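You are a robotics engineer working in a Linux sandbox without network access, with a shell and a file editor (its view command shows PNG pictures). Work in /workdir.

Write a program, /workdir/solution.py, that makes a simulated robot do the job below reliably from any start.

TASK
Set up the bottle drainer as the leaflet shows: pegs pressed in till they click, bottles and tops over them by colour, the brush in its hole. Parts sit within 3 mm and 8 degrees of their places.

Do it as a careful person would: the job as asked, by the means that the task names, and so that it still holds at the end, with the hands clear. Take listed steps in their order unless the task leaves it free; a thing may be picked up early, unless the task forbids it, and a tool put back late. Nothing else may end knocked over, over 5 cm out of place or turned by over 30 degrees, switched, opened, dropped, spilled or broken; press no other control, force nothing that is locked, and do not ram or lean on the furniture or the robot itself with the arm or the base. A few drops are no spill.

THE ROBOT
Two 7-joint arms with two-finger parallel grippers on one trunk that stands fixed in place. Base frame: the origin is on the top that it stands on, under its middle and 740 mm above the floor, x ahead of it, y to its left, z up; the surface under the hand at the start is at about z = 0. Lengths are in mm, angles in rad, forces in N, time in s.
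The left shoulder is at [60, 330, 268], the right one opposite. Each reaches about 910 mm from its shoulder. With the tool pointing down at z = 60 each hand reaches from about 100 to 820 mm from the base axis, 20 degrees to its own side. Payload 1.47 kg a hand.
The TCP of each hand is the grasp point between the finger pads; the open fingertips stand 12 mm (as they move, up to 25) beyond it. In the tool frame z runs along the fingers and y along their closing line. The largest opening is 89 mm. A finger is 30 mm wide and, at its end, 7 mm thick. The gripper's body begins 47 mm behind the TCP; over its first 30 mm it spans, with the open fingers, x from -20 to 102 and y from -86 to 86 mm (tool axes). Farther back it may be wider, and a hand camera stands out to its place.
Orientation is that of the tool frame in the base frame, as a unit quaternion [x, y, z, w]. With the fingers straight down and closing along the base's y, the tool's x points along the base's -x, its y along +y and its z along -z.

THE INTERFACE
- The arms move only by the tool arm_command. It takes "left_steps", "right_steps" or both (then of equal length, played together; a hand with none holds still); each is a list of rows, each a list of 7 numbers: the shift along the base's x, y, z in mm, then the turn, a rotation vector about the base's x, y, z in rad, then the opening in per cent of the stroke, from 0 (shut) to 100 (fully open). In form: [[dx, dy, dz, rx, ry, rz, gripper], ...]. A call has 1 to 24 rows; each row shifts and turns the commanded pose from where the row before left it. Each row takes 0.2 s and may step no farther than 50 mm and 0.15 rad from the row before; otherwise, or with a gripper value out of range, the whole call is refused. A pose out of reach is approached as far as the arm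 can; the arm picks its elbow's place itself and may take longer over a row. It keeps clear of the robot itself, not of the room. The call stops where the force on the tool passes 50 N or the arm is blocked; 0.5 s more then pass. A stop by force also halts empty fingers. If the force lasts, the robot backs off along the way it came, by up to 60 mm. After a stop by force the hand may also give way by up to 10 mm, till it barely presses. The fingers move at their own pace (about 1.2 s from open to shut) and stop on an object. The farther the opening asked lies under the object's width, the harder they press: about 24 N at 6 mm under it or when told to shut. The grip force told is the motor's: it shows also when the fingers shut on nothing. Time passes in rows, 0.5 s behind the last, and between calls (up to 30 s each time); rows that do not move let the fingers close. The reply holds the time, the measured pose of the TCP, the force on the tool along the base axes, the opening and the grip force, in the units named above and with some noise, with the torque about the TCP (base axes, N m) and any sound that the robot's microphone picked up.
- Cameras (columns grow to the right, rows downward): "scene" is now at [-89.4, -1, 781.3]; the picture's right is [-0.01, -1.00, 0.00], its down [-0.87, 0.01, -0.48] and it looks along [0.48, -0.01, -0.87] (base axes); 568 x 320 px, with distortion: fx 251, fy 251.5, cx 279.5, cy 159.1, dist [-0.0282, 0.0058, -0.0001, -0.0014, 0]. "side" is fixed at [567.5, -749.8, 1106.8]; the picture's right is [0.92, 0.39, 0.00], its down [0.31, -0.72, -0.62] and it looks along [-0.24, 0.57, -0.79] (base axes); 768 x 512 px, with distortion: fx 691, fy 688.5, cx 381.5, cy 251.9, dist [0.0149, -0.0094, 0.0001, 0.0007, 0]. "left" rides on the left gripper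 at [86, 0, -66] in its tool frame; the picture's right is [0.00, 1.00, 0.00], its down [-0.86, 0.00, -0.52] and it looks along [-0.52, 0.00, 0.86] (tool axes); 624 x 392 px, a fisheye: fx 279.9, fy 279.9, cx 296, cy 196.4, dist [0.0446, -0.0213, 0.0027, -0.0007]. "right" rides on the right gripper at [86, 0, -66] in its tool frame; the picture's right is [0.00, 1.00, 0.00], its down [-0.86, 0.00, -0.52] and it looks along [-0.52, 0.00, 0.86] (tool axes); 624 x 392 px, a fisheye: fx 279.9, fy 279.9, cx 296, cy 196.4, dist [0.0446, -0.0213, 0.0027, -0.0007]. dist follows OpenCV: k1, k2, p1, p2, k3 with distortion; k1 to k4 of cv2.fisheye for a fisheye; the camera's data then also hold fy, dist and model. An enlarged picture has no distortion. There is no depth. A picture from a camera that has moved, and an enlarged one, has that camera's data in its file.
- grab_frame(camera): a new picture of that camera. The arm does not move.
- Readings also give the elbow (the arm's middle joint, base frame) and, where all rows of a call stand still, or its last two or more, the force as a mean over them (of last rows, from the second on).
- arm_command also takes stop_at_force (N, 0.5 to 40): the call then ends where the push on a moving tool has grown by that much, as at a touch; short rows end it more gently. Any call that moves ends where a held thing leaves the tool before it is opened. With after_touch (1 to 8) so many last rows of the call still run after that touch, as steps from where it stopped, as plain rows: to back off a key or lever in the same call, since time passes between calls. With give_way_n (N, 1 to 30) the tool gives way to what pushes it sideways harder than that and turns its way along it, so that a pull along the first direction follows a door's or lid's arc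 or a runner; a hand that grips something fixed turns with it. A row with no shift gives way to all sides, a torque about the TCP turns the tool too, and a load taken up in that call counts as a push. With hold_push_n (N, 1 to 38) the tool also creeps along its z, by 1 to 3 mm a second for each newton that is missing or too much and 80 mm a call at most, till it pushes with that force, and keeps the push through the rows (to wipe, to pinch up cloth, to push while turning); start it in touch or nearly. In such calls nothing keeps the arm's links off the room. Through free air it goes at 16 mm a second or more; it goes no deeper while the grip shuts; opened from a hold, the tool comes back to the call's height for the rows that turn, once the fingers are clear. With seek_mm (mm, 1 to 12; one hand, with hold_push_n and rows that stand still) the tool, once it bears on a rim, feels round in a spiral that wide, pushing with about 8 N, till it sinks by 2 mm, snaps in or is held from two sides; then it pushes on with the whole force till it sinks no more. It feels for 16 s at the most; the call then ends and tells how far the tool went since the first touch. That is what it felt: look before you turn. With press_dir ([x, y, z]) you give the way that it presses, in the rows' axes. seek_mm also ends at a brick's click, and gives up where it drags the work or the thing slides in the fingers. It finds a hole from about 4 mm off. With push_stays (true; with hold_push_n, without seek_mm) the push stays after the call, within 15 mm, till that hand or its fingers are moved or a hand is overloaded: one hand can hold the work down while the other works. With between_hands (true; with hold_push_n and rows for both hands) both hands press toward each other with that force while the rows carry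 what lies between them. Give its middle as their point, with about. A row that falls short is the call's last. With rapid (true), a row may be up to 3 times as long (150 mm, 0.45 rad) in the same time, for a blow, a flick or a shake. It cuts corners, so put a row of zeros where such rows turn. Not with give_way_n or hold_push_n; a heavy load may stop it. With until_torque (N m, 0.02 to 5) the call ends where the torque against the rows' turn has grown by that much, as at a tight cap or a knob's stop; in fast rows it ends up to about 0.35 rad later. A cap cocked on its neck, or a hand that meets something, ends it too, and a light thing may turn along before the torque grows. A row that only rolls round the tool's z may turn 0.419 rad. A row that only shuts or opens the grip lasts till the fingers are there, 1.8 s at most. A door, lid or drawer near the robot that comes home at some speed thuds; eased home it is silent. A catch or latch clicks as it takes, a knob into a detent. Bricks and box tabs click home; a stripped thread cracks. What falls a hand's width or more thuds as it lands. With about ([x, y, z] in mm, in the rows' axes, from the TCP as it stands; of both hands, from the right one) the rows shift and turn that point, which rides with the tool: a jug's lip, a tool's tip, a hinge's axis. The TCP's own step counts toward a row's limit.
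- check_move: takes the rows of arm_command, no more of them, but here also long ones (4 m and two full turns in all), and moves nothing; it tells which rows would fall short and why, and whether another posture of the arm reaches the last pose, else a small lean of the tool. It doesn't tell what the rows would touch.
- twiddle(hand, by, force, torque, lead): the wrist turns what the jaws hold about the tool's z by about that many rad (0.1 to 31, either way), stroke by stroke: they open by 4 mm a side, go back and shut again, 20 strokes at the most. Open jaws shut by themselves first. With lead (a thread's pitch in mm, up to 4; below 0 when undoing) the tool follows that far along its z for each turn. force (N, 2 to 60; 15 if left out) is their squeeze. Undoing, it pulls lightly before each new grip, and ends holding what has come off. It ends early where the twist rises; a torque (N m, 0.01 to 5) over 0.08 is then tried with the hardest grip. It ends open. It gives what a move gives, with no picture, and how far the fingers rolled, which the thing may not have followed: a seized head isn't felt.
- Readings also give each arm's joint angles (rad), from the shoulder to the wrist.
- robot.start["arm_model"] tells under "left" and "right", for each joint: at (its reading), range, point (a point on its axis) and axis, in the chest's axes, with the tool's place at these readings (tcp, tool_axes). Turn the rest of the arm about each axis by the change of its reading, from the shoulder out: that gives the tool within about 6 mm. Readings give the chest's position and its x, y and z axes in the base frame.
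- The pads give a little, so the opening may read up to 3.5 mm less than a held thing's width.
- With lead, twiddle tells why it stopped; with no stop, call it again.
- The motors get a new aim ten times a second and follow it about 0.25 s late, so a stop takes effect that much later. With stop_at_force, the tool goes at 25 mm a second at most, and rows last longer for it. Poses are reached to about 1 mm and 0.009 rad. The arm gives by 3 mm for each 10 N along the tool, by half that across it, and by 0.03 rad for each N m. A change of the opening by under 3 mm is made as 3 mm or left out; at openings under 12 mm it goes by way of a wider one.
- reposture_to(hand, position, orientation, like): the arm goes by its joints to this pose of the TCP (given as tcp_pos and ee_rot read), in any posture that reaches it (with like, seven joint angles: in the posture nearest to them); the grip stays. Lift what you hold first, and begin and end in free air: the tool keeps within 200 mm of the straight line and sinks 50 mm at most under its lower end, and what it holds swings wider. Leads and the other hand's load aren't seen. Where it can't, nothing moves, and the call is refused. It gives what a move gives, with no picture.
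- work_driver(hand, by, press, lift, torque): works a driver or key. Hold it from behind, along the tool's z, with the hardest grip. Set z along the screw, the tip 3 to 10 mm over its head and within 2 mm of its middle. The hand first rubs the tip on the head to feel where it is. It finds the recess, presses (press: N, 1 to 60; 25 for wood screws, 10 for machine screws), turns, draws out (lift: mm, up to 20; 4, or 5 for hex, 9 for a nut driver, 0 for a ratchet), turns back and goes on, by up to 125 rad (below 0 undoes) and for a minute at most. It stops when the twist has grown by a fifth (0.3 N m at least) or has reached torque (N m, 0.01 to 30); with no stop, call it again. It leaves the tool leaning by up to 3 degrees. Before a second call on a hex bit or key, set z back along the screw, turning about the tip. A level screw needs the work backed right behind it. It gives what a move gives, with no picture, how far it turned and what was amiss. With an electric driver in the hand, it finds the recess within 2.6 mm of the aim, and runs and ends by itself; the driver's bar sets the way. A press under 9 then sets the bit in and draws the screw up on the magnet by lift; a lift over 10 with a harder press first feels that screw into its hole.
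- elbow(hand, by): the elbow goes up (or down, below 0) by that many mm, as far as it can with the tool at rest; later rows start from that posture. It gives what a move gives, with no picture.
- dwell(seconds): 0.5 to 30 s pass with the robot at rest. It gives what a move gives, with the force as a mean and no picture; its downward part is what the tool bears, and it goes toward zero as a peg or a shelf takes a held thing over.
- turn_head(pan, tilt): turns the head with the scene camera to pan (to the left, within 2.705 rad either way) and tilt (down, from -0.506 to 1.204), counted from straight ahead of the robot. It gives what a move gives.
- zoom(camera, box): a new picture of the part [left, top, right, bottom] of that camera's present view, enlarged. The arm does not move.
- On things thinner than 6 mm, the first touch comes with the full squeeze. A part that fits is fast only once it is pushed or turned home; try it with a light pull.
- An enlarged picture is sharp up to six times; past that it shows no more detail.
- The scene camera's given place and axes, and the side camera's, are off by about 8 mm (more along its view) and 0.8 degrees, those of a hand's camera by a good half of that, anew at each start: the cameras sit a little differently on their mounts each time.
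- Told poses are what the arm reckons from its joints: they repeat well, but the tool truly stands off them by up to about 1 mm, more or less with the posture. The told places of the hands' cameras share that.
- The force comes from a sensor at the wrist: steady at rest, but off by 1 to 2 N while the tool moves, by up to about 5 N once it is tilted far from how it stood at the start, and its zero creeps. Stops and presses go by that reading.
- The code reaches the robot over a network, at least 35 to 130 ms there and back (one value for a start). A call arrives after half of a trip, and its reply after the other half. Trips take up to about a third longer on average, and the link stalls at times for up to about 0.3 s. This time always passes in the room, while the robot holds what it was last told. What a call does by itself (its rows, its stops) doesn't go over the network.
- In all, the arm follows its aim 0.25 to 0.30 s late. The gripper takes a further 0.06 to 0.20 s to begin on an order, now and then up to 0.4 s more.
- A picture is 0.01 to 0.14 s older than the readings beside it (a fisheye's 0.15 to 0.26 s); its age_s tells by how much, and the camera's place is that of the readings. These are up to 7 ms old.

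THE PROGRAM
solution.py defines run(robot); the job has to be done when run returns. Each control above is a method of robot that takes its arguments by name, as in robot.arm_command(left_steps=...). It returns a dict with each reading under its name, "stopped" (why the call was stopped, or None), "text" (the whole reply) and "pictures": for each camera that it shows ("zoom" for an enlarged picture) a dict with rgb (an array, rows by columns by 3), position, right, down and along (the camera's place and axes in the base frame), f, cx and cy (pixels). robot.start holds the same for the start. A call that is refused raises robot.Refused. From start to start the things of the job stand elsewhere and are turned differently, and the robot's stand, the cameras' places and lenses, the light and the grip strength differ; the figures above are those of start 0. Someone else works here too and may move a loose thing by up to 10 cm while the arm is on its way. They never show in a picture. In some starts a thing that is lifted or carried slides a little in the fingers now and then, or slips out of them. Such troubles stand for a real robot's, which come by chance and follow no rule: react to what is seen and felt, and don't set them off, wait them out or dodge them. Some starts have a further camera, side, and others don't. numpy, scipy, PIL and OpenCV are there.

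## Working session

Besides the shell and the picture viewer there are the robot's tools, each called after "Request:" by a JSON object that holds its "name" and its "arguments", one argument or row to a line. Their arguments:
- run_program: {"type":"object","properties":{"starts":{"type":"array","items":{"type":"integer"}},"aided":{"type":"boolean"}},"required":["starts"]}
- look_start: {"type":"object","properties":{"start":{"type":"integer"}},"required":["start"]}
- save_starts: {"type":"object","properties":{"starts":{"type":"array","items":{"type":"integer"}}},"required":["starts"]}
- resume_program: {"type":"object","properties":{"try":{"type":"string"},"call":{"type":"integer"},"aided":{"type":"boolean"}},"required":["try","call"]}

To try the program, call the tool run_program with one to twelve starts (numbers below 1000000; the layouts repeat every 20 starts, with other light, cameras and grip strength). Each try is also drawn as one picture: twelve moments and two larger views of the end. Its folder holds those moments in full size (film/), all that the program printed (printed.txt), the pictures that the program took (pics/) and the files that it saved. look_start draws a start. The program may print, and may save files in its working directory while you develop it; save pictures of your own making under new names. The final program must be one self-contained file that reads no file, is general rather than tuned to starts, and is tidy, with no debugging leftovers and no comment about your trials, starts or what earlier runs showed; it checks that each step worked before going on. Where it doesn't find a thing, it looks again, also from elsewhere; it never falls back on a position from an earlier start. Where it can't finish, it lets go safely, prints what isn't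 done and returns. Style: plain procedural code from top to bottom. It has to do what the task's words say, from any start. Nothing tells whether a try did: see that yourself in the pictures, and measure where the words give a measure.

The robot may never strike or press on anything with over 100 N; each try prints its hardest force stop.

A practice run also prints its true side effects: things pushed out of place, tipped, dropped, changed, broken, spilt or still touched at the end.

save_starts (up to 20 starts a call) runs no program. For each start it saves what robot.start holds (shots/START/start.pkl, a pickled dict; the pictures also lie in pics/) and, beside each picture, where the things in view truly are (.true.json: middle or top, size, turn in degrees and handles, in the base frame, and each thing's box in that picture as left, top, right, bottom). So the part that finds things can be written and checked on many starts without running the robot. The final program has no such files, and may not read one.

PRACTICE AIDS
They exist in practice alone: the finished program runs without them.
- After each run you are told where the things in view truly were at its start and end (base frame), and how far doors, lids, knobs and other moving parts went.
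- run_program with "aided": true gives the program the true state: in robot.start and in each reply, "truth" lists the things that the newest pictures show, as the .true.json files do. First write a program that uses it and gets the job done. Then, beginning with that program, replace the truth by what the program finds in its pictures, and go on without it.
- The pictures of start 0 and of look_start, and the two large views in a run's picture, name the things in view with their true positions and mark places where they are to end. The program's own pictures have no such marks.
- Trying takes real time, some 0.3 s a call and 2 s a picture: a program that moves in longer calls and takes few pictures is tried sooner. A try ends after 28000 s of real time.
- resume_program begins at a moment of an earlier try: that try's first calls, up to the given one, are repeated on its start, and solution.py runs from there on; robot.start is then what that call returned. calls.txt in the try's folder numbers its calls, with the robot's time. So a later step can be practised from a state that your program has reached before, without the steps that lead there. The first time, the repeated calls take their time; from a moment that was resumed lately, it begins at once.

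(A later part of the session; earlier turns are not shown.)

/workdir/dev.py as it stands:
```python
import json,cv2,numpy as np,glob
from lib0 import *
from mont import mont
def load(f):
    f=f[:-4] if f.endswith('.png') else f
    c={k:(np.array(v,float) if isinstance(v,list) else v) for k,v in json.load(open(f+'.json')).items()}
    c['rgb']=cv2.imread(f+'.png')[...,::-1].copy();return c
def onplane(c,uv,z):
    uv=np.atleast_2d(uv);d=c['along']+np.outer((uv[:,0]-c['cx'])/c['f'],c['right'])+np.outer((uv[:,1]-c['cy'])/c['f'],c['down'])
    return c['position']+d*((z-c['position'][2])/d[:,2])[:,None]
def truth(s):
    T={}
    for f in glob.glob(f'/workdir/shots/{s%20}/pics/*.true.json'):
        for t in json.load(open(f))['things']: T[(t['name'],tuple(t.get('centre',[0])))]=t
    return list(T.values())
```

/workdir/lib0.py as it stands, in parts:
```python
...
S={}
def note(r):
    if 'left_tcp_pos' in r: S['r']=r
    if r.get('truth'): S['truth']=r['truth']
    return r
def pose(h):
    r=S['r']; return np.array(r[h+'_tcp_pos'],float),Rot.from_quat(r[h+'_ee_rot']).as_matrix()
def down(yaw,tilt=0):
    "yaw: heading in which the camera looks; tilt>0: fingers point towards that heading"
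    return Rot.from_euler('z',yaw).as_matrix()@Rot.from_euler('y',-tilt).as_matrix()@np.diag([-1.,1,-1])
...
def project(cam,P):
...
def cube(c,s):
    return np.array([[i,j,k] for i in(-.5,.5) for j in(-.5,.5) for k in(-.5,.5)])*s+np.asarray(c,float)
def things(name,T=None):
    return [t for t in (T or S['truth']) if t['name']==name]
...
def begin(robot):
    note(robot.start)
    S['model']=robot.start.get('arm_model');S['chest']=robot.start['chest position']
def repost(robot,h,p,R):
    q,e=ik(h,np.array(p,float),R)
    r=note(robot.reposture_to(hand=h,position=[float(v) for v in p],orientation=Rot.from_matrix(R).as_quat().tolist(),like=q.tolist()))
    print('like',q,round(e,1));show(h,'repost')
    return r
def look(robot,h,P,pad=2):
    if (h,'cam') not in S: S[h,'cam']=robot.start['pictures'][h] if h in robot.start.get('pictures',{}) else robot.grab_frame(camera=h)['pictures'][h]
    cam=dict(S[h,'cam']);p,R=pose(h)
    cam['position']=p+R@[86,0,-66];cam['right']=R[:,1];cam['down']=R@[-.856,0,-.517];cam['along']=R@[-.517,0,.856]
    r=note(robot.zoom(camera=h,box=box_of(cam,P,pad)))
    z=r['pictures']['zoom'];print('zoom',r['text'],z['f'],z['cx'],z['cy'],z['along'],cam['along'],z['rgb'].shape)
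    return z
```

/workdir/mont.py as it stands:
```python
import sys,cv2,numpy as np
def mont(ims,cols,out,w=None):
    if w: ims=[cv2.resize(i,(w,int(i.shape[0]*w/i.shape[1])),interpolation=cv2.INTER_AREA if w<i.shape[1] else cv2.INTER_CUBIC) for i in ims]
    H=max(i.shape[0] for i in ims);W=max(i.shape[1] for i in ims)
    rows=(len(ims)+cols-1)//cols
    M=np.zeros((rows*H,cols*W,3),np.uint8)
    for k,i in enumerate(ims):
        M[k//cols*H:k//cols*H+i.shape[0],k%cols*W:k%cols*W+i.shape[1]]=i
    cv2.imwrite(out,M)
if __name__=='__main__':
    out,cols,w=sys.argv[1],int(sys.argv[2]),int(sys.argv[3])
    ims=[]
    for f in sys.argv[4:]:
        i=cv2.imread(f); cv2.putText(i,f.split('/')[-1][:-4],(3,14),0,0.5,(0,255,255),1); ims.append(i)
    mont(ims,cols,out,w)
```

View /workdir/tmp/a.png

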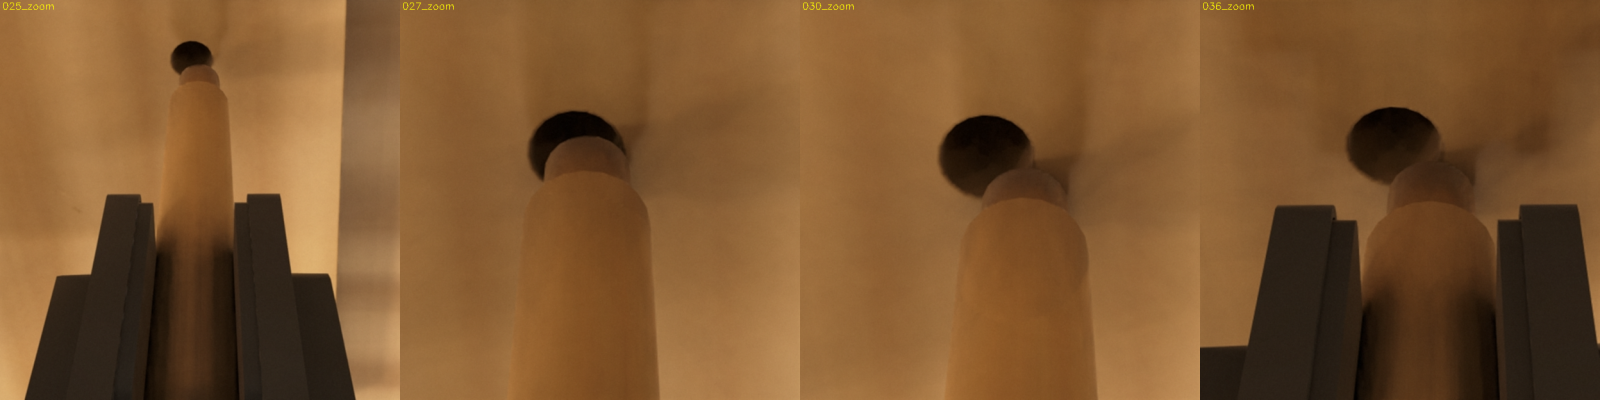

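```bash
cd /workdir
cat > e4.py <<'E'
def run(robot):
    begin(robot);T=robot.start['truth'];B=things('drainer base',T)[0];c=np.array(B['centre'])*[1,1,0]+[0,0,27]
    a=np.radians(B['yaw']);Rm=Rot.from_euler('z',a).as_matrix()
    corners=cube([0,0,0],[270,110,0])@Rm.T+c
    D=[];errs=[]
    park={h:([-60,s*640,330],down(s*2.0+np.pi)) for h,s in(('left',1),('right',-1))}
    global print
    pr=print;print=lambda *a,**k:None
    repost(robot,'right',*park['right'])
    for h,s in(('left',1),('right',-1)):
        az=np.arctan2(c[1]-s*330,c[0]-60)+np.pi
        repost(robot,h,c+[0,0,280],down(az))
        cmd=list(pose(h))
        def go(p,R,g):
            d=p-cmd[0];w=Rot.from_matrix(R@cmd[1].T).as_rotvec();n=int(max(1,np.ceil(np.linalg.norm(d)/30),np.ceil(np.linalg.norm(w)/.14)))
            r=note(robot.arm_command(**{h+'_steps':[[*(d/n),*(w/n),g]]*n}));cmd[:]=p,R
            p1,R1=pose(h);errs.append(np.r_[p1-p,1000*Rot.from_matrix(R1@R.T).as_rotvec()])
            if r['stopped']:pr(r['stopped'])
        for dy,hh,off in[(0,280,0),(-1.1,280,0),(-2.2,280,0),(-1.1,170,0),(0,170,0),(1.1,170,0),(2.2,170,0),(1.1,280,0),(0,120,40)]:
            R=down(az+dy);go(c+[0,0,hh]+R[:,0]*off,R,100)
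            D.append((h,'base',look(robot,h,corners,6),dict(S['r'],truth=None)))
        for g in (100,60,20):
            go(c+[0,0,120],down(az),g);note(robot.arm_command(**{h+'_steps':[[0,0,0,0,0,0,g]]*3}))
            p,R=pose(h);w=S['r'][h+'_width']
            D.append((h,'fingers',look(robot,h,cube([0,0,10],[34,w+24,40])@R.T+p,2),dict(S['r'],truth=None)))
        go(c+[0,0,280],down(az),100)
        repost(robot,h,*park[h])
    pr(np.array(errs).std(0),np.abs(errs).max(0))
    r=robot.check_move(left_steps=[[300,-300,-200,0,0,0,100],[0,0,-100,0,0,0,100],[-100,0,0,0,0,0,100],[-70,0,0,0,0,0,100]]);pr({k:v for k,v in r.items() if k not in('truth','pictures')})
    r=robot.check_move(left_steps=[[0,0,10,0,0,0,100]]);pr({k:v for k,v in r.items() if k not in('truth','pictures')})
    pickle.dump((B,D),open('calib.pkl','wb'))
E
cat lib0.py e4.py > solution.py
```

```text
(no output)
```

Request:
{"name": "run_program", "arguments": {
  "starts": [0,4],
  "aided": true
}}

```text
start 0: the program ran to its end; ended at 77 s after 63 calls; force stops 0; side effects: none; picture: runs/006_start0/film.png
truly, at the start (base frame, mm): drainer base middle [294.0, -50.0, 14.0], turned -176.0 degrees; pink baby bottle middle [347.0, -344.0, 57.0], turned -78.0 degrees; pink bottle top middle [414.0, -239.0, 30.0], turned -78.0 degrees; green baby bottle middle [433.0, -325.0, 57.0], turned -78.0 degrees; green bottle top middle [214.0, -265.0, 30.0], turned -129.0 degrees; blue baby bottle middle [241.0, -365.0, 57.0], turned 169.0 degrees; blue bottle top middle [328.0, -258.0, 30.0], turned -78.0 degrees; teat brush middle [446.0, 292.0, 79.0], turned -87.0 degrees; long peg middle [358.0, 343.0, 54.0], turned -87.0 degrees; long peg middle [361.0, 288.0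, 54.0], turned -87.0 degrees; long peg middle [363.0, 233.0, 54.0], turned -87.0 degrees; short peg middle [253.0, 364.0, 11.0], turned -19.0 degrees; short peg middle [225.0, 310.0, 11.0], turned 104.0 degrees; short peg middle [273.0, 229.0, 24.0], turned -87.0 degrees; drainer leaflet middle [615.0, -38.0, 133.0], turned -91.0 degrees; grey tray middle [351.0, 288.0, 13.0], turned -87.0 degrees
truly, at the end (base frame, mm): drainer base middle [294.0, -50.0, 14.0], turned -176.0 degrees; pink baby bottle middle [347.0, -344.0, 57.0], turned -78.0 degrees; pink bottle top middle [414.0, -239.0, 30.0], turned -78.0 degrees; green baby bottle middle [433.0, -325.0, 57.0], turned -78.0 degrees; green bottle top middle [214.0, -265.0, 30.0], turned -129.0 degrees; blue baby bottle middle [241.0, -365.0, 57.0], turned 169.0 degrees; blue bottle top middle [328.0, -258.0, 30.0], turned -78.0 degrees; teat brush middle [446.0, 292.0, 79.0], turned -87.0 degrees; long peg middle [358.0, 343.0, 54.0], turned -87.0 degrees; long peg middle [361.0, 288.0, 54.0], turned -87.0 degrees; long peg middle [363.0, 233.0, 54.0], turned -87.0 degrees; short peg middle [253.0, 364.0, 11.0], turned -19.0 degrees; short peg middle [225.0, 310.0, 11.0], turned 104.0 degrees; short peg middle [273.0, 229.0, 24.0], turned -87.0 degrees; orange t-shirt middle [159.0, 714.0, 32.0], its own corners (two of the hem, then the upper outer ends) [[71.0, 706.0, 2.0], [144.0, 719.0, 1.0], [204.0, 616.0, 1.0], [100.0, 790.0, 1.0]], the middle of its top edge [246.0, 691.0, 2.0], 21% lying open; soap block middle [177.0, -785.0, 17.0], turned 0.0 degrees
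[0.43 0.36 0.35 2.71 3.59 2.95] [0.9  0.9  0.8  6.08 7.96 9.83]
{'stopped': None, 'text': "left hand would fall short: row 1, 2, 3, 4 (row 1: the arm would meet the robot's body; short by 160.0 mm and 0.0 rad; no clear posture reaches the last pose from here)", 'left hand would fall short': "row 1, 2, 3, 4 (row 1: the arm would meet the robot's body; short by 160.0 mm and 0.0 rad; no clear posture reaches the last pose from here)"}
{'stopped': None, 'text': 'every row is in reach', 'every row is in reach': ''}

start 4: the program ran to its end; ended at 78 s after 63 calls; force stops 0; side effects: none; picture: runs/006_start4/film.png
truly, at the start (base frame, mm): drainer base middle [279.0, 21.0, 14.0], turned -112.0 degrees; pink baby bottle middle [290.0, -304.0, 57.0], turned -90.0 degrees; pink bottle top middle [378.0, -216.0, 30.0], turned -90.0 degrees; green baby bottle middle [378.0, -304.0, 57.0], turned -90.0 degrees; green bottle top middle [184.0, -206.0, 30.0], turned 178.0 degrees; blue baby bottle middle [175.0, -296.0, 57.0], turned 111.0 degrees; blue bottle top middle [290.0, -216.0, 30.0], turned -90.0 degrees; teat brush middle [387.0, 338.0, 79.0], turned -87.0 degrees; long peg middle [300.0, 389.0, 54.0], turned -87.0 degrees; long peg middle [302.0, 334.0, 54.0], turned -87.0 degrees; long peg middle [305.0, 279.0, 54.0], turned -87.0 degrees; short peg middle [249.0, 354.0, 11.0], turned 102.0 degrees; short peg middle [212.0, 330.0, 24.0], turned -87.0 degrees; short peg middle [215.0, 275.0, 24.0], turned -87.0 degrees; drainer leaflet middle [560.0, 72.0, 133.0], turned -92.0 degrees; grey tray middle [292.0, 333.0, 13.0], turned -87.0 degrees
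truly, at the end (base frame, mm): drainer base middle [279.0, 21.0, 14.0], turned -112.0 degrees; pink baby bottle middle [290.0, -304.0, 57.0], turned -90.0 degrees; pink bottle top middle [378.0, -216.0, 30.0], turned -90.0 degrees; green baby bottle middle [378.0, -304.0, 57.0], turned -90.0 degrees; green bottle top middle [184.0, -206.0, 30.0], turned 178.0 degrees; blue baby bottle middle [175.0, -296.0, 57.0], turned 111.0 degrees; blue bottle top middle [290.0, -216.0, 30.0], turned -90.0 degrees; teat brush middle [387.0, 338.0, 79.0], turned -87.0 degrees; long peg middle [300.0, 389.0, 54.0], turned -87.0 degrees; long peg middle [302.0, 334.0, 54.0], turned -87.0 degrees; long peg middle [305.0, 279.0, 54.0], turned -87.0 degrees; short peg middle [249.0, 354.0, 11.0], turned 102.0 degrees; short peg middle [212.0, 330.0, 24.0], turned -87.0 degrees; short peg middle [215.0, 275.0, 24.0], turned -87.0 degrees; orange t-shirt middle [108.0, 764.0, 32.0], its own corners (two of the hem, then the upper outer ends) [[21.0, 756.0, 2.0], [94.0, 769.0, 1.0], [154.0, 666.0, 1.0], [50.0, 840.0, 1.0]], the middle of its top edge [196.0, 741.0, 2.0], 21% lying open; soap block middle [127.0, -735.0, 17.0], turned 0.0 degrees
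[0.33 0.35 0.32 3.11 2.16 2.48] [0.9  0.7  0.8  7.19 5.44 4.73]
{'stopped': None, 'text': "left hand would fall short: row 1, 2, 3, 4 (row 1: the arm would meet the robot's body; short by 160.0 mm and 0.0 rad; no clear posture reaches the last pose from here)", 'left hand would fall short': "row 1, 2, 3, 4 (row 1: the arm would meet the robot's body; short by 160.0 mm and 0.0 rad; no clear posture reaches the last pose from here)"}
{'stopped': None, 'text': 'every row is in reach', 'every row is in reach': ''}
```

```bash
cd /workdir; cat > ba.py <<'E'
from dev import *
from scipy.optimize import least_squares
HOLES=np.array([[-110,38],[-30,38],[50,38],[-110,-38],[-30,-38],[50,-38],[120,0.]])
def hole_centre(c,p):
    g=np.arange(-16,16.01,.2);X,Y=np.meshgrid(g,g);P=np.stack([X+p[0],Y+p[1],X*0+27],-1)
    uv=project(c,P.reshape(-1,3)).astype(np.float32).reshape(*X.shape,2)
    im=cv2.remap(c['rgb'][...,0].astype(np.float32),uv[...,0],uv[...,1],cv2.INTER_LINEAR)
    bg=np.median(im);m=(im<.62*bg).astype(np.uint8)
    n,l,st,ce=cv2.connectedComponentsWithStats(m)
    if n<2:return None
    i=1+np.argmin(np.linalg.norm(ce[1:]-80,axis=1))
    d=2*np.sqrt(st[i,4]/np.pi)*.2
    if not 9<d<17 or max(st[i,2:4])*.2>d+1.2:return None
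    return np.r_[p[:2]+ce[i]*.2-16,27],d
def fix(c,x):
    A=np.c_[c['right'],c['down'],c['along']];B=A@Rot.from_rotvec(x[3:6]/1000).as_matrix()
    return dict(c,position=c['position']+A@x[:3],right=B[:,0],down=B[:,1],along=B[:,2])
if __name__=='__main__':
  for run in ['006_start0','006_start4']:
    B,D=pickle.load(open(f'runs/{run}/calib.pkl','rb'))
    for h in('left','right'):
        obs=[];ds=[];mm=[]
        for hh,tag,c,r in D:
            if hh!=h:continue
            R=Rot.from_quat(r[h+'_ee_rot']).as_matrix();A=np.c_[c['right'],c['down'],c['along']]
            mm.append(np.r_[R.T@(c['position']-r[h+'_tcp_pos']),(R.T@A)[:,2]*1000,(R.T@A)[0,0]*1000])
            if tag!='base':continue
            a=np.radians(B['yaw']);Rm=np.array([[np.cos(a),-np.sin(a)],[np.sin(a),np.cos(a)]])
            for i,p in enumerate(HOLES@Rm.T+B['centre'][:2]):
                o=hole_centre(c,p)
                if o: obs.append((c,i,project(c,o[0])[0]));ds.append(o[1])
        print(run,h,'mount',np.mean(mm,0),np.std(mm,0))
        def res(x):
            P=x[7:].reshape(7,2)
            return np.concatenate([onplane(fix(c,x),uv,x[6])[0,:2]-P[i] for c,i,uv in obs]+[[(x[6]-27)*.3]])
        s=least_squares(res,np.r_[np.zeros(6),27,(HOLES@Rm.T+B['centre'][:2]).ravel()],loss='soft_l1',f_scale=.5)
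        P=s.x[7:].reshape(7,2);m=P[:6].mean(0);u=(P[2]+P[5]-P[0]-P[3]);u/=np.linalg.norm(u);L=(P-m)@np.array([u,[-u[1],u[0]]]).T
        print(len(obs),'x',s.x[:7],'rms',res(s.x).std().round(2),'dia',np.median(ds).round(2),'ctr',m+30*u,np.degrees(np.arctan2(u[1],u[0])).round(2));print(L.ravel())
        e=res(s.x)[:-1].reshape(-1,2);ids=np.array([id(o[0]) for o in obs]);print(' per view',np.array([e[ids==k].mean(0) for k in dict.fromkeys(ids)]).ravel().round(1))
E
python3 ba.py 2>&1 | tail -30; python3 - <<'E'
from dev import *
B,D=pickle.load(open('runs/006_start0/calib.pkl','rb'))
mont([d[2]['rgb'][...,::-1] for d in D if d[0]=='left'][5:],4,'tmp/a.png',400)
E
```

```text
006_start0 left mount [  86.99    0.62  -67.04 -516.63    0.14  856.22    0.23] [0.74 0.84 0.19 0.62 0.93 0.37 1.32]
62 x [  0.8    1.94   4.03   1.41   8.24 -11.96  26.86] rms 0.28 dia 10.39 ctr [293.42 -49.89] -175.33
[-80.16  38.05   0.02  38.05  80.16  38.05 -80.11 -38.05   0.01 -38.05  80.08 -38.05 150.23   1.93]
 per view [ 0.1  0.3 -0.3  0.2 -0.1  0.   0.4  0.1  0.1 -0.1 -0.  -0.7 -0.2  0.1  0.   0.   0.1 -0.2]
006_start0 right mount [  86.26   -0.25  -65.56 -517.38    0.36  855.79    0.4 ] [0.24 0.27 0.18 0.44 0.97 0.27 1.2 ]
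62 x [-2.32  2.22 -4.27 -5.62  1.78 -4.7  27.14] rms 0.36 dia 10.2 ctr [293.69 -48.84] -175.85
[-80.66  38.33   0.03  38.28  80.66  38.26 -80.61 -38.34  -0.   -38.27  80.59 -38.26 151.13   2.01]
 per view [ 0.2  0.  -0.1 -0.1  0.2 -0.2 -0.4  0.1 -0.3 -0.3 -0.1  0.2  0.3  0.2 -0.3 -0.3  0.5  0.6]
006_start4 left mount [  86.95    0.2   -66.62 -518.     -1.5   855.37   -0.55] [0.7  0.64 0.3  1.44 1.66 0.87 1.13]
62 x [-0.52  1.64  2.23  0.98 -6.68 -3.65 27.34] rms 0.48 dia 10.33 ctr [278.04  22.15] -111.82
[-79.8   37.88   0.01  37.9   79.85  37.88 -79.81 -37.9   -0.03 -37.87  79.79 -37.9  149.72   1.96]
 per view [ 0.1 -0.3  1.5  0.1 -0.2  0.2 -0.1  0.1 -0.1 -0.3  0.5  0.2 -0.  -0.  -0.8 -0.1 -0.1  0.2]
006_start4 right mount [  86.24    0.03  -65.73 -516.23   -0.11  856.44   -1.11] [0.28 0.2  0.2  1.17 1.46 0.72 0.91]
63 x [ -3.3    0.44   2.22   0.82 -13.82   4.82  27.03] rms 0.22 dia 10.49 ctr [277.51  22.39] -112.16
[-79.89  37.99   0.06  37.94  79.88  37.93 -79.92 -37.98   0.03 -37.95  79.84 -37.92 149.63   1.96]
 per view [ 0.1  0.  -0.5  0.   0.2 -0.1  0.   0.2  0.3 -0.2 -0.4  0.1 -0.   0.   0.1  0.  -0.1 -0.2]
```

View /workdir/tmp/a.png

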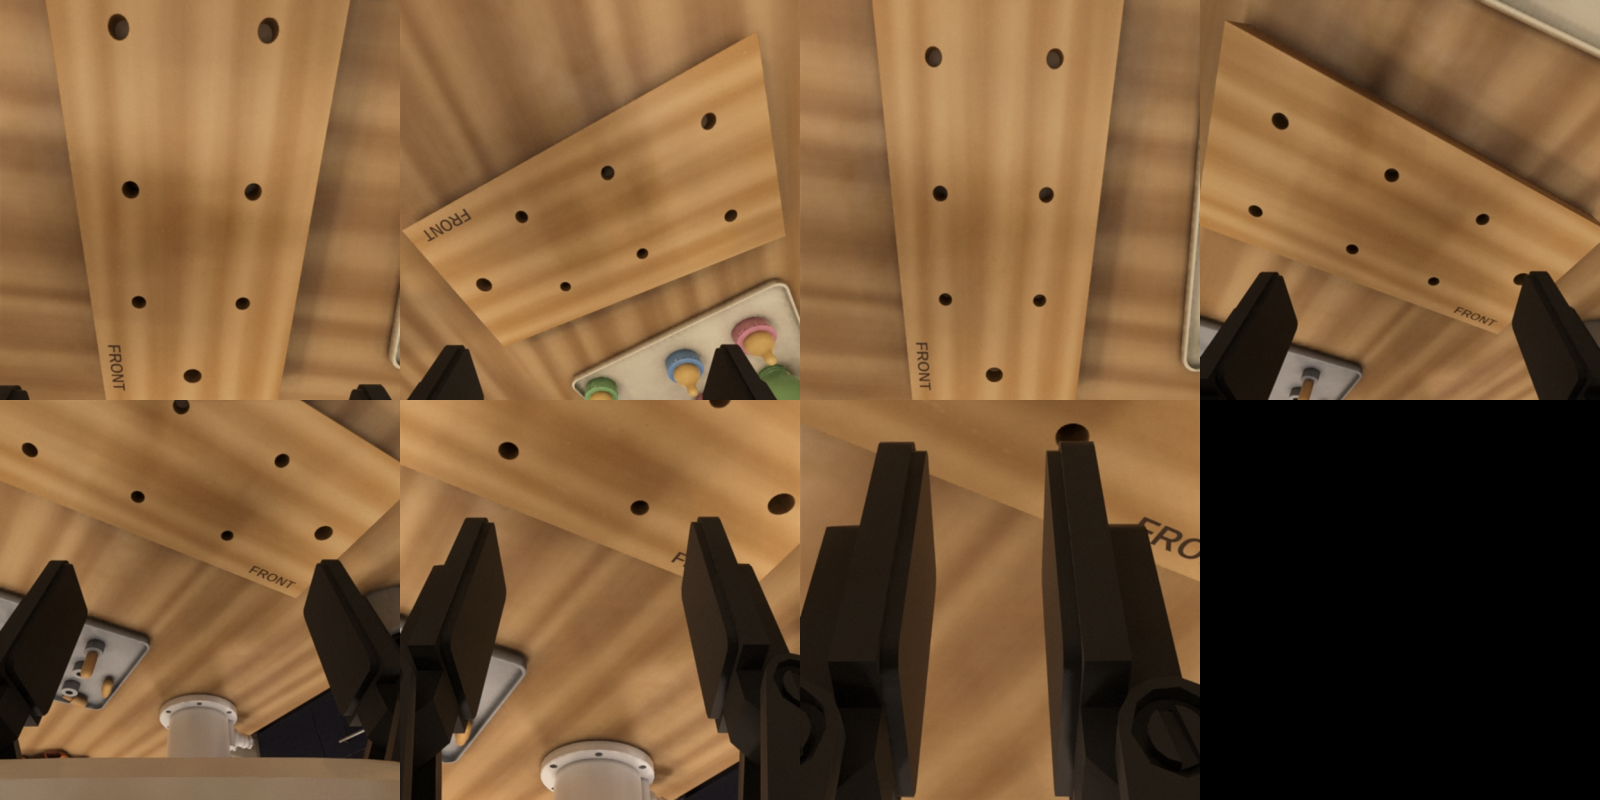

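```bash
cd /workdir; python3 - <<'E' 2>&1 | tail -40
from dev import *
M=np.array([[0,1,0],[-.856,0,-.5169],[-.5169,0,.856]]).T
for run in ['006_start0','006_start4']:
    B,D=pickle.load(open(f'runs/{run}/calib.pkl','rb'))
    for h in('left','right'):
        o=[]
        for hh,tag,c,r in D:
            if hh!=h:continue
            A=np.c_[c['right'],c['down'],c['along']];R=A@M.T
            R0=Rot.from_quat(r[h+'_ee_rot']).as_matrix()
            o.append(np.r_[c['position']-r[h+'_tcp_pos']-R@[86.4,0,-66.2],Rot.from_matrix(R@R0.T).as_rotvec()*1000,c['age_s']])
        o=np.array(o);print(run,h,'age',o[:,6].mean())
        for k in range(6):print('  ',o[:,k].round(1))
E
```

```text
006_start0 left age 0.21766666666666667
   [-0.2 -0.6 -0.4 -0.4 -0.6 -0.2 -0.4 -0.1 -0.2 -0.4 -0.4 -0.4]
   [-1.5 -1.4 -1.3 -1.3 -1.3 -1.8 -1.  -1.4 -1.4 -1.4 -1.4 -1.4]
   [0.8 0.6 0.7 1.1 0.7 0.8 0.8 1.  1.1 0.7 0.6 0.7]
   [ 0.6 -0.2 -1.2 -0.4 -0.2  1.1 -1.1 -1.3 -1.  -0.3 -0.3 -0.2]
   [ 1.   1.1 -0.3  0.4  0.8 -0.9 -0.5 -0.6  0.1 -1.3 -1.3 -1.2]
   [-0.   1.3 -0.3 -0.8 -1.6 -0.8 -2.3  1.6  1.2  1.4  1.4  1.5]
006_start0 right age 0.23141666666666663
   [-0.3 -0.5 -0.3 -0.6 -0.3 -0.3 -0.3 -0.2 -0.3 -0.7 -0.7 -0.7]
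   [ 0.1 -0.1 -0.1 -0.2  0.   0.1  0.1 -0.2  0.1  0.1  0.1  0.1]
   [-0.3 -0.6 -0.7 -0.9 -0.7 -0.6 -0.5 -0.8 -0.2 -0.6 -0.6 -0.6]
   [-0.8  0.7  0.5 -1.6 -0.4  0.1 -0.2 -0.  -1.1  0.   0.   0. ]
   [ 0.9  0.2 -0.5  1.9 -0.3 -0.4 -0.5 -1.6  0.8  0.2  0.2  0.1]
   [-0.1  0.6  1.8  1.4 -0.7 -0.9  2.2  1.2  1.9 -0.9 -0.9 -0.9]
006_start4 left age 0.1658333333333333
   [ 0.7  0.1  0.3  0.4  0.3  0.4  0.2 -0.1  0.   0.4  0.4  0.4]
   [-0.9 -0.9 -1.3 -0.6 -0.8 -0.9 -1.  -0.6 -0.6 -1.  -1.  -1. ]
   [0.4 0.2 0.7 0.2 0.8 0.6 0.6 0.9 0.4 0.5 0.5 0.5]
   [1.6 0.9 2.9 2.4 2.8 2.1 1.4 1.3 3.7 3.4 3.4 3.4]
   [-1.7 -4.2 -1.7 -1.5  1.1 -1.3 -1.9 -0.4 -2.1 -0.7 -0.7 -0.7]
   [ 0.5 -1.9  0.4 -2.7 -1.7 -1.4 -1.4  1.  -0.2  0.3  0.2  0.2]
006_start4 right age 0.2071666666666667
   [-0.2 -0.1 -0.  -0.   0.1 -0.3  0.2 -0.  -0.6 -0.1 -0.1 -0.1]
   [ 0.  -0.2 -0.3  0.2 -0.   0.1 -0.2  0.  -0.5 -0.2 -0.2 -0.2]
   [-0.4 -0.2 -0.3 -0.7 -0.8 -0.5 -0.6 -0.7 -0.8 -0.5 -0.4 -0.5]
   [ 0.9  1.5  1.3  2.9  2.6  1.3  1.2  1.4  0.2 -0.   0.   0.1]
   [-2.9 -2.5 -1.2 -1.5 -1.  -2.3 -2.3 -1.7 -1.7 -1.7 -1.7 -1.6]
   [-1.1  0.1  0.2 -0.7 -2.9 -1.2 -2.7 -0.2 -0.9 -1.2 -1.2 -1.3]
```

```bash
cd /workdir; python3 - <<'E' 2>&1 | tail -40
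from ba import *
M=np.array([[0,1,0],[-.856,0,-.5169],[-.5169,0,.856]]).T
HOLES[6,1]=2
for run in ['006_start0','006_start4']:
    B,D=pickle.load(open(f'runs/{run}/calib.pkl','rb'))
    for h in('left','right'):
      for mode in range(3):
        obs=[]
        for hh,tag,c,r in D:
            if hh!=h or tag!='base':continue
            A=np.c_[c['right'],c['down'],c['along']];R=A@M.T
            if mode==2: R=Rot.from_quat(r[h+'_ee_rot']).as_matrix();A=R@M
            if mode: c=dict(c,position=r[h+'_tcp_pos']+R@[86.4,0,-66.2],right=A[:,0],down=A[:,1],along=A[:,2])
            a=np.radians(B['yaw']);Rm=np.array([[np.cos(a),-np.sin(a)],[np.sin(a),np.cos(a)]])
            for i,p in enumerate(HOLES@Rm.T+B['centre'][:2]):
                o=hole_centre(c,p)
                if o: obs.append((c,i,project(c,o[0])[0]))
        def res(x):
            a=x[9];P=HOLES@np.array([[np.cos(a),np.sin(a)],[-np.sin(a),np.cos(a)]])+x[7:9]
            return np.concatenate([onplane(fix(c,x),uv,x[6])[0,:2]-P[i] for c,i,uv in obs])
        s=least_squares(res,np.r_[np.zeros(6),27,B['centre'][:2],a],loss='soft_l1',f_scale=.5)
        e=res(s.x).reshape(-1,2);ids=np.array([id(o[0]) for o in obs])
        print(run,h,mode,s.x[:9],np.degrees(s.x[9]).round(2),'rms',e.std().round(2),np.array([np.linalg.norm(e[ids==k].mean(0)) for k in dict.fromkeys(ids)]).round(1))
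E
```

```text
006_start0 left 0 [  0.32 -15.16  32.61   1.56   9.46 -12.54  -6.08 293.39 -49.86] -175.29 rms 0.27 [0.4 0.3 0.1 0.2 0.2 0.7 0.2 0.2 0.2]
006_start0 left 1 [  0.92 -10.21  24.54   2.32   6.89  -9.28   2.38 293.77 -48.57] -175.51 rms 0.24 [0.4 0.3 0.2 0.1 0.3 0.3 0.2 0.2 0.3]
006_start0 left 2 [  0.23 -11.15  26.03   2.13  10.13 -11.61   0.66 293.76 -48.44] -175.31 rms 0.32 [0.1 0.3 0.5 0.2 0.4 0.7 0.2 0.3 0.3]
006_start0 right 0 [ -2.16  40.54 -63.88  -1.34   1.56  -5.52  99.37 293.62 -48.95] -175.81 rms 0.39 [0.2 0.1 0.3 0.5 0.4 0.3 0.3 0.4 1.1]
006_start0 right 1 [ -1.46  57.12 -90.93  -0.82  -1.13  -3.49 131.58 294.03 -48.94] -175.98 rms 0.38 [0.1 0.1 0.2 0.4 0.5 0.2 0.2 0.4 1.1]
006_start0 right 2 [  -1.46   77.77 -124.76   -0.68   -0.6    -5.4   171.19  294.05  -48.98] -175.91 rms 0.4 [0.2 0.1 0.1 0.4 0.5 0.2 0.2 0.6 1.1]
006_start4 left 0 [   0.38   79.67 -126.24    2.79  -13.2     6.06  176.79  278.13   22.03] -112.5 rms 0.37 [0.2 0.6 0.6 0.6 0.5 0.3 0.  0.6 0.3]
006_start4 left 1 [  0.52  61.13 -95.25   3.08 -12.99   2.11 140.1  277.83  23.  ] -112.27 rms 0.43 [0.1 1.3 0.6 0.6 0.5 0.2 0.  0.2 0.2]
006_start4 left 2 [  0.81  46.83 -71.71   2.64 -13.32   0.85 112.55 277.6   22.76] -112.2 rms 0.32 [0.2 0.9 0.4 0.3 0.4 0.2 0.1 0.2 0.2]
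006_start4 right 0 [ -3.27   2.37  -1.58   0.21 -13.99   5.09  30.95 277.51  22.44] -112.19 rms 0.23 [0.2 0.4 0.3 0.2 0.3 0.4 0.1 0.1 0.3]
006_start4 right 1 [ -3.63  -1.46   5.38   1.38 -13.17   5.95  23.35 277.58  22.52] -112.21 rms 0.19 [0.3 0.3 0.2 0.1 0.3 0.2 0.2 0.  0.2]
006_start4 right 2 [ -3.95  17.21 -24.66   3.1  -12.13   6.37  58.49 277.16  22.12] -112.15 rms 0.23 [0.2 0.4 0.3 0.2 0.3 0.1 0.2 0.1 0.3]
```

```bash
cd /workdir
mkdir -p src; cat > src/a_head.py <<'E'
"""Set up the bottle drainer: long pegs, short pegs, bottles, tops and the brush, in that order.

Lengths are in mm, angles in rad, forces in N.  A part is a solid of revolution: its pose is its
foot (the middle of the end that belongs downward) and the unit axis from there to its other end.
"""
import cv2
import numpy as np
from scipy.optimize import least_squares
from scipy.spatial.transform import Rotation

UP = np.array([0.0, 0.0, 1.0])
HANDS = ("left", "right")
SIDE = {"left": 1, "right": -1}
STROKE = 89.0

# The drainer's base in its own axes: x runs to the brush's end, y from the FRONT row to the back.
BASE_TOP = 27.0
BASE_LOW, BASE_HIGH = np.array([-150.0, -73.0]), np.array([150.0, 77.0])
HOLES = np.array([[-110, 38], [-30, 38], [50, 38], [-110, -38], [-30, -38], [50, -38], [120, 2.0]])
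HOLE_RADII = np.array([5.2] * 6 + [7.4])

# A hand camera's place and its right, down and along axes (columns), in the tool's frame.
MOUNT_PLACE = np.array([86.4, 0.0, -66.2])
MOUNT_AXES = np.array([[0, -0.856, -0.517], [1, 0, 0], [0, -0.517, 0.856]])

JOB = {}    # the robot, its newest readings and what has been found out about the scene
ARMS = {hand: {} for hand in HANDS}


class Trouble(Exception):
    """A step did not go as planned."""


# ---------------------------------------------------------------- geometry

def unit(v):
    return v / np.maximum(np.linalg.norm(v, axis=-1, keepdims=True), 1e-9)


def turn(vector):
    return cv2.Rodrigues(np.asarray(vector, float))[0]


def turn_between(start, end):
    return Rotation.from_matrix(end @ start.T).as_rotvec()


def heading(angle):
    return np.array([np.cos(angle), np.sin(angle), 0.0])


def wrap(angle):
    return (angle + np.pi) % (2 * np.pi) - np.pi


def tool_axes(yaw, tilt=0.0):
    """The tool pointing down with its camera looking toward yaw, the fingers tipped that way by tilt."""
    return turn([0, 0, yaw]) @ turn([0, -tilt, 0]) @ np.diag([-1.0, 1.0, -1.0])


def box_corners(middle, half):
    signs = np.array([[i, j, k] for i in (-1, 1) for j in (-1, 1) for k in (-1, 1)])
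    return np.asarray(middle, float) + signs * half


def on_base(local, base=None):
    """Points of the base's top, given in its own axes, in the robot's frame."""
    x, y, yaw = JOB["base"] if base is None else base
    local = np.asarray(local, float)
    return local[..., :1] * heading(yaw) + local[..., 1:2] * heading(yaw + np.pi / 2) + [x, y, BASE_TOP]


E
cat > src/b_camera.py <<'E'
# ---------------------------------------------------------------- pictures

def project(pic, points):
    local = (np.asarray(points, float) - pic["position"]) @ pic["axes"]
    x, y, z = local[..., 0], local[..., 1], local[..., 2]
    k = pic.get("dist")
    if pic.get("model") == "fisheye":
        radius = np.hypot(x, y) + 1e-9
        t = np.arctan2(radius, z)
        scale = t * (1 + k[0] * t ** 2 + k[1] * t ** 4 + k[2] * t ** 6 + k[3] * t ** 8) / radius
    else:
        scale = 1 / np.maximum(z, 1.0)
        if k is not None:
            r2 = np.minimum((x * x + y * y) * scale ** 2, 4.0)
            scale = scale * (1 + k[0] * r2 + k[1] * r2 ** 2)
    return np.stack([pic["f"] * x * scale + pic["cx"], pic.get("fy", pic["f"]) * y * scale + pic["cy"]], -1)


def rays(pic, pixels):
    """The lines of sight of an enlarged picture's pixels."""
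    flat = (np.asarray(pixels, float) - [pic["cx"], pic["cy"]]) / pic["f"]
    return np.concatenate([flat, np.ones_like(flat[..., :1])], -1) @ pic["axes"].T


def at_height(pic, pixels, z):
    sight = rays(pic, pixels)
    return pic["position"] + sight * ((z - pic["position"][2]) / np.minimum(sight[..., 2:], -1e-3))


def in_view(pic, points, margin=2):
    pixels = project(pic, points)
    size = np.array(pic["rgb"].shape[1::-1])
    return np.all((pixels >= margin) & (pixels < size - 1 - margin), axis=-1)


def sample(pic, image, points):
    """What an image that belongs to a picture shows at a two-dimensional array of places."""
    pixels = project(pic, points).astype(np.float32)
    return cv2.remap(image, pixels[..., 0], pixels[..., 1], cv2.INTER_LINEAR, borderMode=cv2.BORDER_REPLICATE)


def level_grid(middle, half, step, z):
    offsets = np.arange(-half, half + step / 2, step)
    x, y = np.meshgrid(middle[0] + offsets, middle[1] + offsets)
    return np.stack([x, y, np.full_like(x, z)], -1)


def mounted(pic, fix):
    """The picture with its hand camera's place corrected by a shift and a small turn on the mount."""
    tcp, axes = pic["tool"]
    return dict(pic, position=tcp + axes @ (MOUNT_PLACE + fix[:3]), axes=axes @ turn(fix[3:6]) @ MOUNT_AXES)


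def prepared(camera, raw):
    pic = dict(raw, camera=camera, position=np.array(raw["position"], float),
               axes=np.column_stack([raw["right"], raw["down"], raw["along"]]))
    if camera in HANDS:
        pic["tool"] = tool_pose(camera)[0], Rotation.from_matrix(pic["axes"] @ MOUNT_AXES.T).as_matrix()
        pic = mounted(pic, ARMS[camera]["fix"])
    return pic


def whole_view(camera):
    """A camera's present geometry; a hand camera's follows from the pose of its tool."""
    if camera in HANDS:
        return mounted(dict(JOB["lenses"][camera], tool=tool_pose(camera)), ARMS[camera]["fix"])
    return JOB["lenses"][camera]


def photo(camera, points, pad=4):
    """An enlarged picture that holds the given points as far as the camera sees them."""
    if camera in HANDS:
        come_to_rest(camera)
    view = whole_view(camera)
    size = np.array(view["rgb"].shape[1::-1])
    pixels = project(view, np.reshape(points, (-1, 3)))
    low = np.clip(pixels.min(0) - pad, 0, size - 50)
    high = np.clip(pixels.max(0) + pad, low + 40, size)
    reply = JOB["robot"].zoom(camera=camera, box=[int(v) for v in (*low, *high)])
    return prepared(camera, reply["pictures"]["zoom"])


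E
cat > src/c_motion.py <<'E'
# ---------------------------------------------------------------- the arms

def other(hand):
    return HANDS[hand == "left"]


def tool_pose(hand):
    reading = JOB["reading"]
    return np.array(reading[hand + "_tcp_pos"], float), Rotation.from_quat(reading[hand + "_ee_rot"]).as_matrix()


def joints(hand):
    return np.array(JOB["reading"][hand + "_joint angles"], float)


def opening(hand):
    return float(JOB["reading"][hand + "_width"])


def push_felt(hand):
    return float(JOB["reading"][hand + "_force"][2])


def forward(hand, q):
    """The tool's pose and each joint's place and axis at the joint angles q."""
    model = ARMS[hand]["model"]
    spin, shift = np.eye(3), JOB["chest"]
    places, axes = [], []
    for point, axis, angle in zip(model["point"], unit(model["axis"]), q - model["at"]):
        places.append(spin @ point + shift)
        axes.append(spin @ axis)
        step = turn(axis * angle)
        shift = shift + spin @ (point - step @ point)
        spin = spin @ step
    return spin @ model["tcp"] + shift, spin @ model["tool_axes"].T, np.array(places), np.array(axes)


def inverse(hand, tcp, axes, q):
    """Joint angles near q that put the tool at a pose, or None."""
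    low, high = ARMS[hand]["model"]["range"].T
    for _ in range(40):
        at, now, places, hinges = forward(hand, q)
        error = np.r_[tcp - at, 200 * turn_between(now, axes)]
        if np.linalg.norm(error) < 0.5:
            return q
        jacobian = np.c_[np.cross(hinges, at - places), 200 * hinges].T
        for _ in range(2):
            step = jacobian.T @ np.linalg.solve(jacobian @ jacobian.T + 50 * np.eye(6), error)
            jacobian = jacobian * ((q + step > low + 0.1) & (q + step < high - 0.1) | (abs(step) > 0.5))
        q = np.clip(q + step * min(1, 0.4 / (abs(step).max() + 1e-9)), low + 0.1, high - 0.1)
    return None


def shoulder(hand):
    return ARMS[hand]["model"]["point"][0] + JOB["chest"]


def bearing(hand, point):
    """The direction in which a point lies from an arm's shoulder."""
    return np.arctan2(*(point - shoulder(hand))[1::-1])


def posture(hand, tcp, axes, swing=0.0):
    """Joint angles for a pose with the elbow up, and swung out of the arm's plane by about swing."""
    q = np.array([-SIDE[hand] * bearing(hand, tcp - 200 * axes[:, 2]) - swing, -0.3, swing, 2.2, 0, 1.2, 0])
    _, now, _, hinges = forward(hand, q)
    q[6] = np.arctan2(np.cross(now[:, 0], axes[:, 0]) @ hinges[6], now[:, 0] @ axes[:, 0])
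    return inverse(hand, tcp, axes, q)


def command(hand, rows, **options):
    """Play rows on one arm, and keep track of the pose that it aims for."""
    arm = ARMS[hand]
    for first in range(0, len(rows), 24):
        chunk = [[float(v) for v in row] for row in rows[first:first + 24]]
        JOB["reading"] = reply = JOB["robot"].arm_command(**{hand + "_steps": chunk}, **options)
        tcp, axes = arm["aim"]
        for row in chunk:
            tcp, axes = tcp + row[:3], turn(row[3:6]) @ axes
        arm["aim"], arm["grip"] = (tcp, axes), chunk[-1][6]
        arm["still"] = not np.any(np.array(chunk)[-2:, :6]) and not reply["stopped"] and not options
        if reply["stopped"] or "hold_push_n" in options:
            arm["aim"] = tool_pose(hand)
        if reply["stopped"]:
            break
    return reply


def come_to_rest(hand):
    if not ARMS[hand]["still"]:
        command(hand, [[0] * 6 + [ARMS[hand]["grip"]]] * 2)


def rows_through(hand, poses, step=40.0, spin=0.14):
    """Rows from the present aim through a list of poses."""
    tcp, axes = ARMS[hand]["aim"]
    rows = []
    for goal, goal_axes in poses:
        shift, twist = goal - tcp, turn_between(axes, goal_axes)
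        count = int(np.ceil(max(np.linalg.norm(shift) / step, np.linalg.norm(twist) / spin, 1e-6)))
        rows += [[*(shift / count), *(twist / count), ARMS[hand]["grip"]]] * count
        tcp, axes = goal, goal_axes
    return rows


def move(hand, tcp, axes=None, step=40.0, **options):
    axes = ARMS[hand]["aim"][1] if axes is None else axes
    return command(hand, rows_through(hand, [(np.asarray(tcp, float), axes)], step), **options)


def set_opening(hand, width):
    command(hand, [[0] * 6 + [np.clip(100 * width / STROKE, 0, 100)]])


def reposture(hand, tcp, axes, q):
    JOB["reading"] = JOB["robot"].reposture_to(
        hand=hand, position=[float(v) for v in tcp], like=[float(v) for v in q],
        orientation=Rotation.from_matrix(axes).as_quat().tolist())
    ARMS[hand].update(aim=tool_pose(hand), still=False)


def wake(robot):
    start = robot.start
    JOB.clear()
    JOB.update(robot=robot, reading=start, chest=np.array(start["chest position"], float))
    for hand, arm in ARMS.items():
        arm.clear()
        arm.update(model={key: np.array(value, float) for key, value in start["arm_model"][hand].items()},
                   aim=tool_pose(hand), grip=100.0, still=True, fix=np.zeros(6))
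    JOB["lenses"] = {camera: prepared(camera, start["pictures"][camera]) for camera in HANDS + ("scene",)}


E
cat > src/x_exp.py <<'E'
import pickle
np.set_printoptions(precision=2,suppress=True,linewidth=200)
def things(name,T): return [t for t in T if t['name']==name]
def say(h,tag):
    r=JOB['reading'];p,R=tool_pose(h)
    extra={k:v for k,v in r.items() if not k.startswith(('left','right','chest','head','text','time','truth','pictures','stopped')) and v}
    print(tag,r['time'],p,R[:2,2].round(3)*1000,r[h+'_force'],r[h+'_width'],str(r['stopped'])[:25],extra or '')
def hole_centre(c,p):
    G=level_grid(p,16,.2,27);im=sample(c,c['rgb'][...,0].astype(np.float32),G)
    n,l,st,ce=cv2.connectedComponentsWithStats((im<.62*np.median(im)).astype(np.uint8))
    if n<2:return None
    i=1+np.argmin(np.linalg.norm(ce[1:]-80,axis=1));d=2*np.sqrt(st[i,4]/np.pi)*.2
    if not 9<d<17 or max(st[i,2:4])*.2>d+1.2:return None
    return np.r_[p[:2]+ce[i]*.2-16,27]
def calib(h):
    c=on_base([0,0]);az=bearing(h,c)+np.pi;obs=[]
    R=tool_axes(az-1.8);reposture(h,c+[0,0,270],R,posture(h,c+[0,0,270],R))
    for dy,hh in[(-1.8,270),(-.6,170),(.6,170),(1.8,270)]:
        move(h,c+[0,0,hh],tool_axes(az+dy));pic=photo(h,on_base(HOLES),12)
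        for i,p in enumerate(on_base(HOLES)):
            o=hole_centre(pic,p)
            if o is not None: obs.append((pic,i,project(pic,o)))
    res=lambda x:np.concatenate([(at_height(mounted(pic,x),uv,27)-on_base(HOLES[i],x[6:]))[:2] for pic,i,uv in obs])
    s=least_squares(res,np.r_[np.zeros(6),JOB['base']],x_scale=[1,1,1,.003,.003,.003,1,1,.003])
    print(h,'calib',len(obs),s.x*[1,1,1,1e3,1e3,1e3,1,1,57.3],res(s.x).std().round(2));ARMS[h]['fix']=s.x[:6];JOB['base']=s.x[6:]
def parkit(h):
    s=SIDE[h];p=np.array([-20,s*690,340.]);R=tool_axes(s*1.8+np.pi);q=posture(h,p,R,-.9);reposture(h,p,R,q);print(q,joints(h),JOB['reading'][h+'_elbow'])
E
cat > src/x5.py <<'E'
def run(robot):
    wake(robot);T=robot.start['truth'];B=things('drainer base',T)[0];JOB['base']=np.r_[B['centre'][:2],np.radians(B['yaw'])];D={}
    parkit('right');parkit('left');robot.grab_frame(camera='scene')
    h='right';calib(h)
    # side views of the coloured parts
    move(h,[120,-100,280],tool_axes(-2.2));move(h,[330,-60,200],tool_axes(-1.57));move(h,[330,-60,75],tool_axes(-1.57))
    for n in('green bottle top','blue bottle top','blue baby bottle','green baby bottle'):
        t=things(n,T)[0];D[n]=photo(h,box_corners(t['centre'],np.array(t['size'])/2))
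    move(h,[330,-60,280])
    for n in('green bottle top','blue bottle top','blue baby bottle','green baby bottle'):
        t=things(n,T)[0];D[n,2]=photo(h,box_corners(t['centre'],np.array(t['size'])/2))
    parkit(h);h='left';calib(h)
    c=on_base([10,0]);R=tool_axes(np.pi/2);move(h,c+[0,0,200],R)
    for w in (89,66,50,30,14,0):
        set_opening(h,w);move(h,c+[0,0,32]);move(h,c+[0,0,5],step=2,stop_at_force=3);say(h,f'tip{w}');move(h,c+[0,0,40])
    set_opening(h,40);move(h,[300,100,200]);move(h,[400,100,90])
    D['brush']=photo(h,box_corners([446,292,79],[15,15,75]));D['long']=photo(h,box_corners([363,233,54],[10,10,52]));D['short']=photo(h,box_corners([273,229,24],[12,12,22]))
    move(h,[400,100,220]);move(h,[361,288,220],tool_axes(np.pi));move(h,[361,288,130]);move(h,[361,288,95],step=10);set_opening(h,0);move(h,[361,288,220])
    H=on_base(HOLES[1]);move(h,[*H[:2],220]);move(h,[*H[:2],125]);come_to_rest(h);say(h,'over');print(H)
    D['over']=photo(h,box_corners(H+[0,0,50],[15,15,55]))
    for z in np.arange(119,98,-1.5):
        move(h,[*H[:2],z]);say(h,f'z{z}')
        if push_felt(h)>14:break
    D['in']=photo(h,box_corners(H+[0,0,10],[15,15,15]))
    set_opening(h,35);say(h,'open');move(h,[*H[:2],170],step=15);set_opening(h,0)
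    move(h,[*H[:2],110],step=3,stop_at_force=3);say(h,'top');z0=tool_pose(h)[0][2]
    for z in np.arange(z0-1.5,z0-25,-1.5):
        move(h,[*H[:2],z]);say(h,f'z{z:.1f}')
        if push_felt(h)>40:break
    move(h,[*H[:2],250]);r=robot.grab_frame(camera=h);print([t['foot_top_z'] for t in things('long peg',r['truth'])])
    sc=JOB['lenses']['scene'];p=np.array([380,60,330.])
    for yaw in(np.pi,np.pi/2):
      R=tool_axes(0,.95)@turn([0,0,np.pi-yaw+np.pi]);R=tool_axes(np.pi,-.8)@turn([0,0,np.pi-yaw])
      move(h,p,R)
      for w in(89,14):
        set_opening(h,w);D['hand',round(yaw),w]=dict(photo('scene',box_corners([20,0,-80],[90,90,110])@R.T+p),tool=tool_pose(h))
    pickle.dump(D,open('d.pkl','wb'))
E
cat > build.sh <<'E'
#!/bin/bash
cd /workdir; cat src/[a-w]_*.py "$@" > solution.py; python3 -m py_compile solution.py
E
chmod +x build.sh; ./build.sh src/x_exp.py src/x5.py
```

```text
(no output)
```

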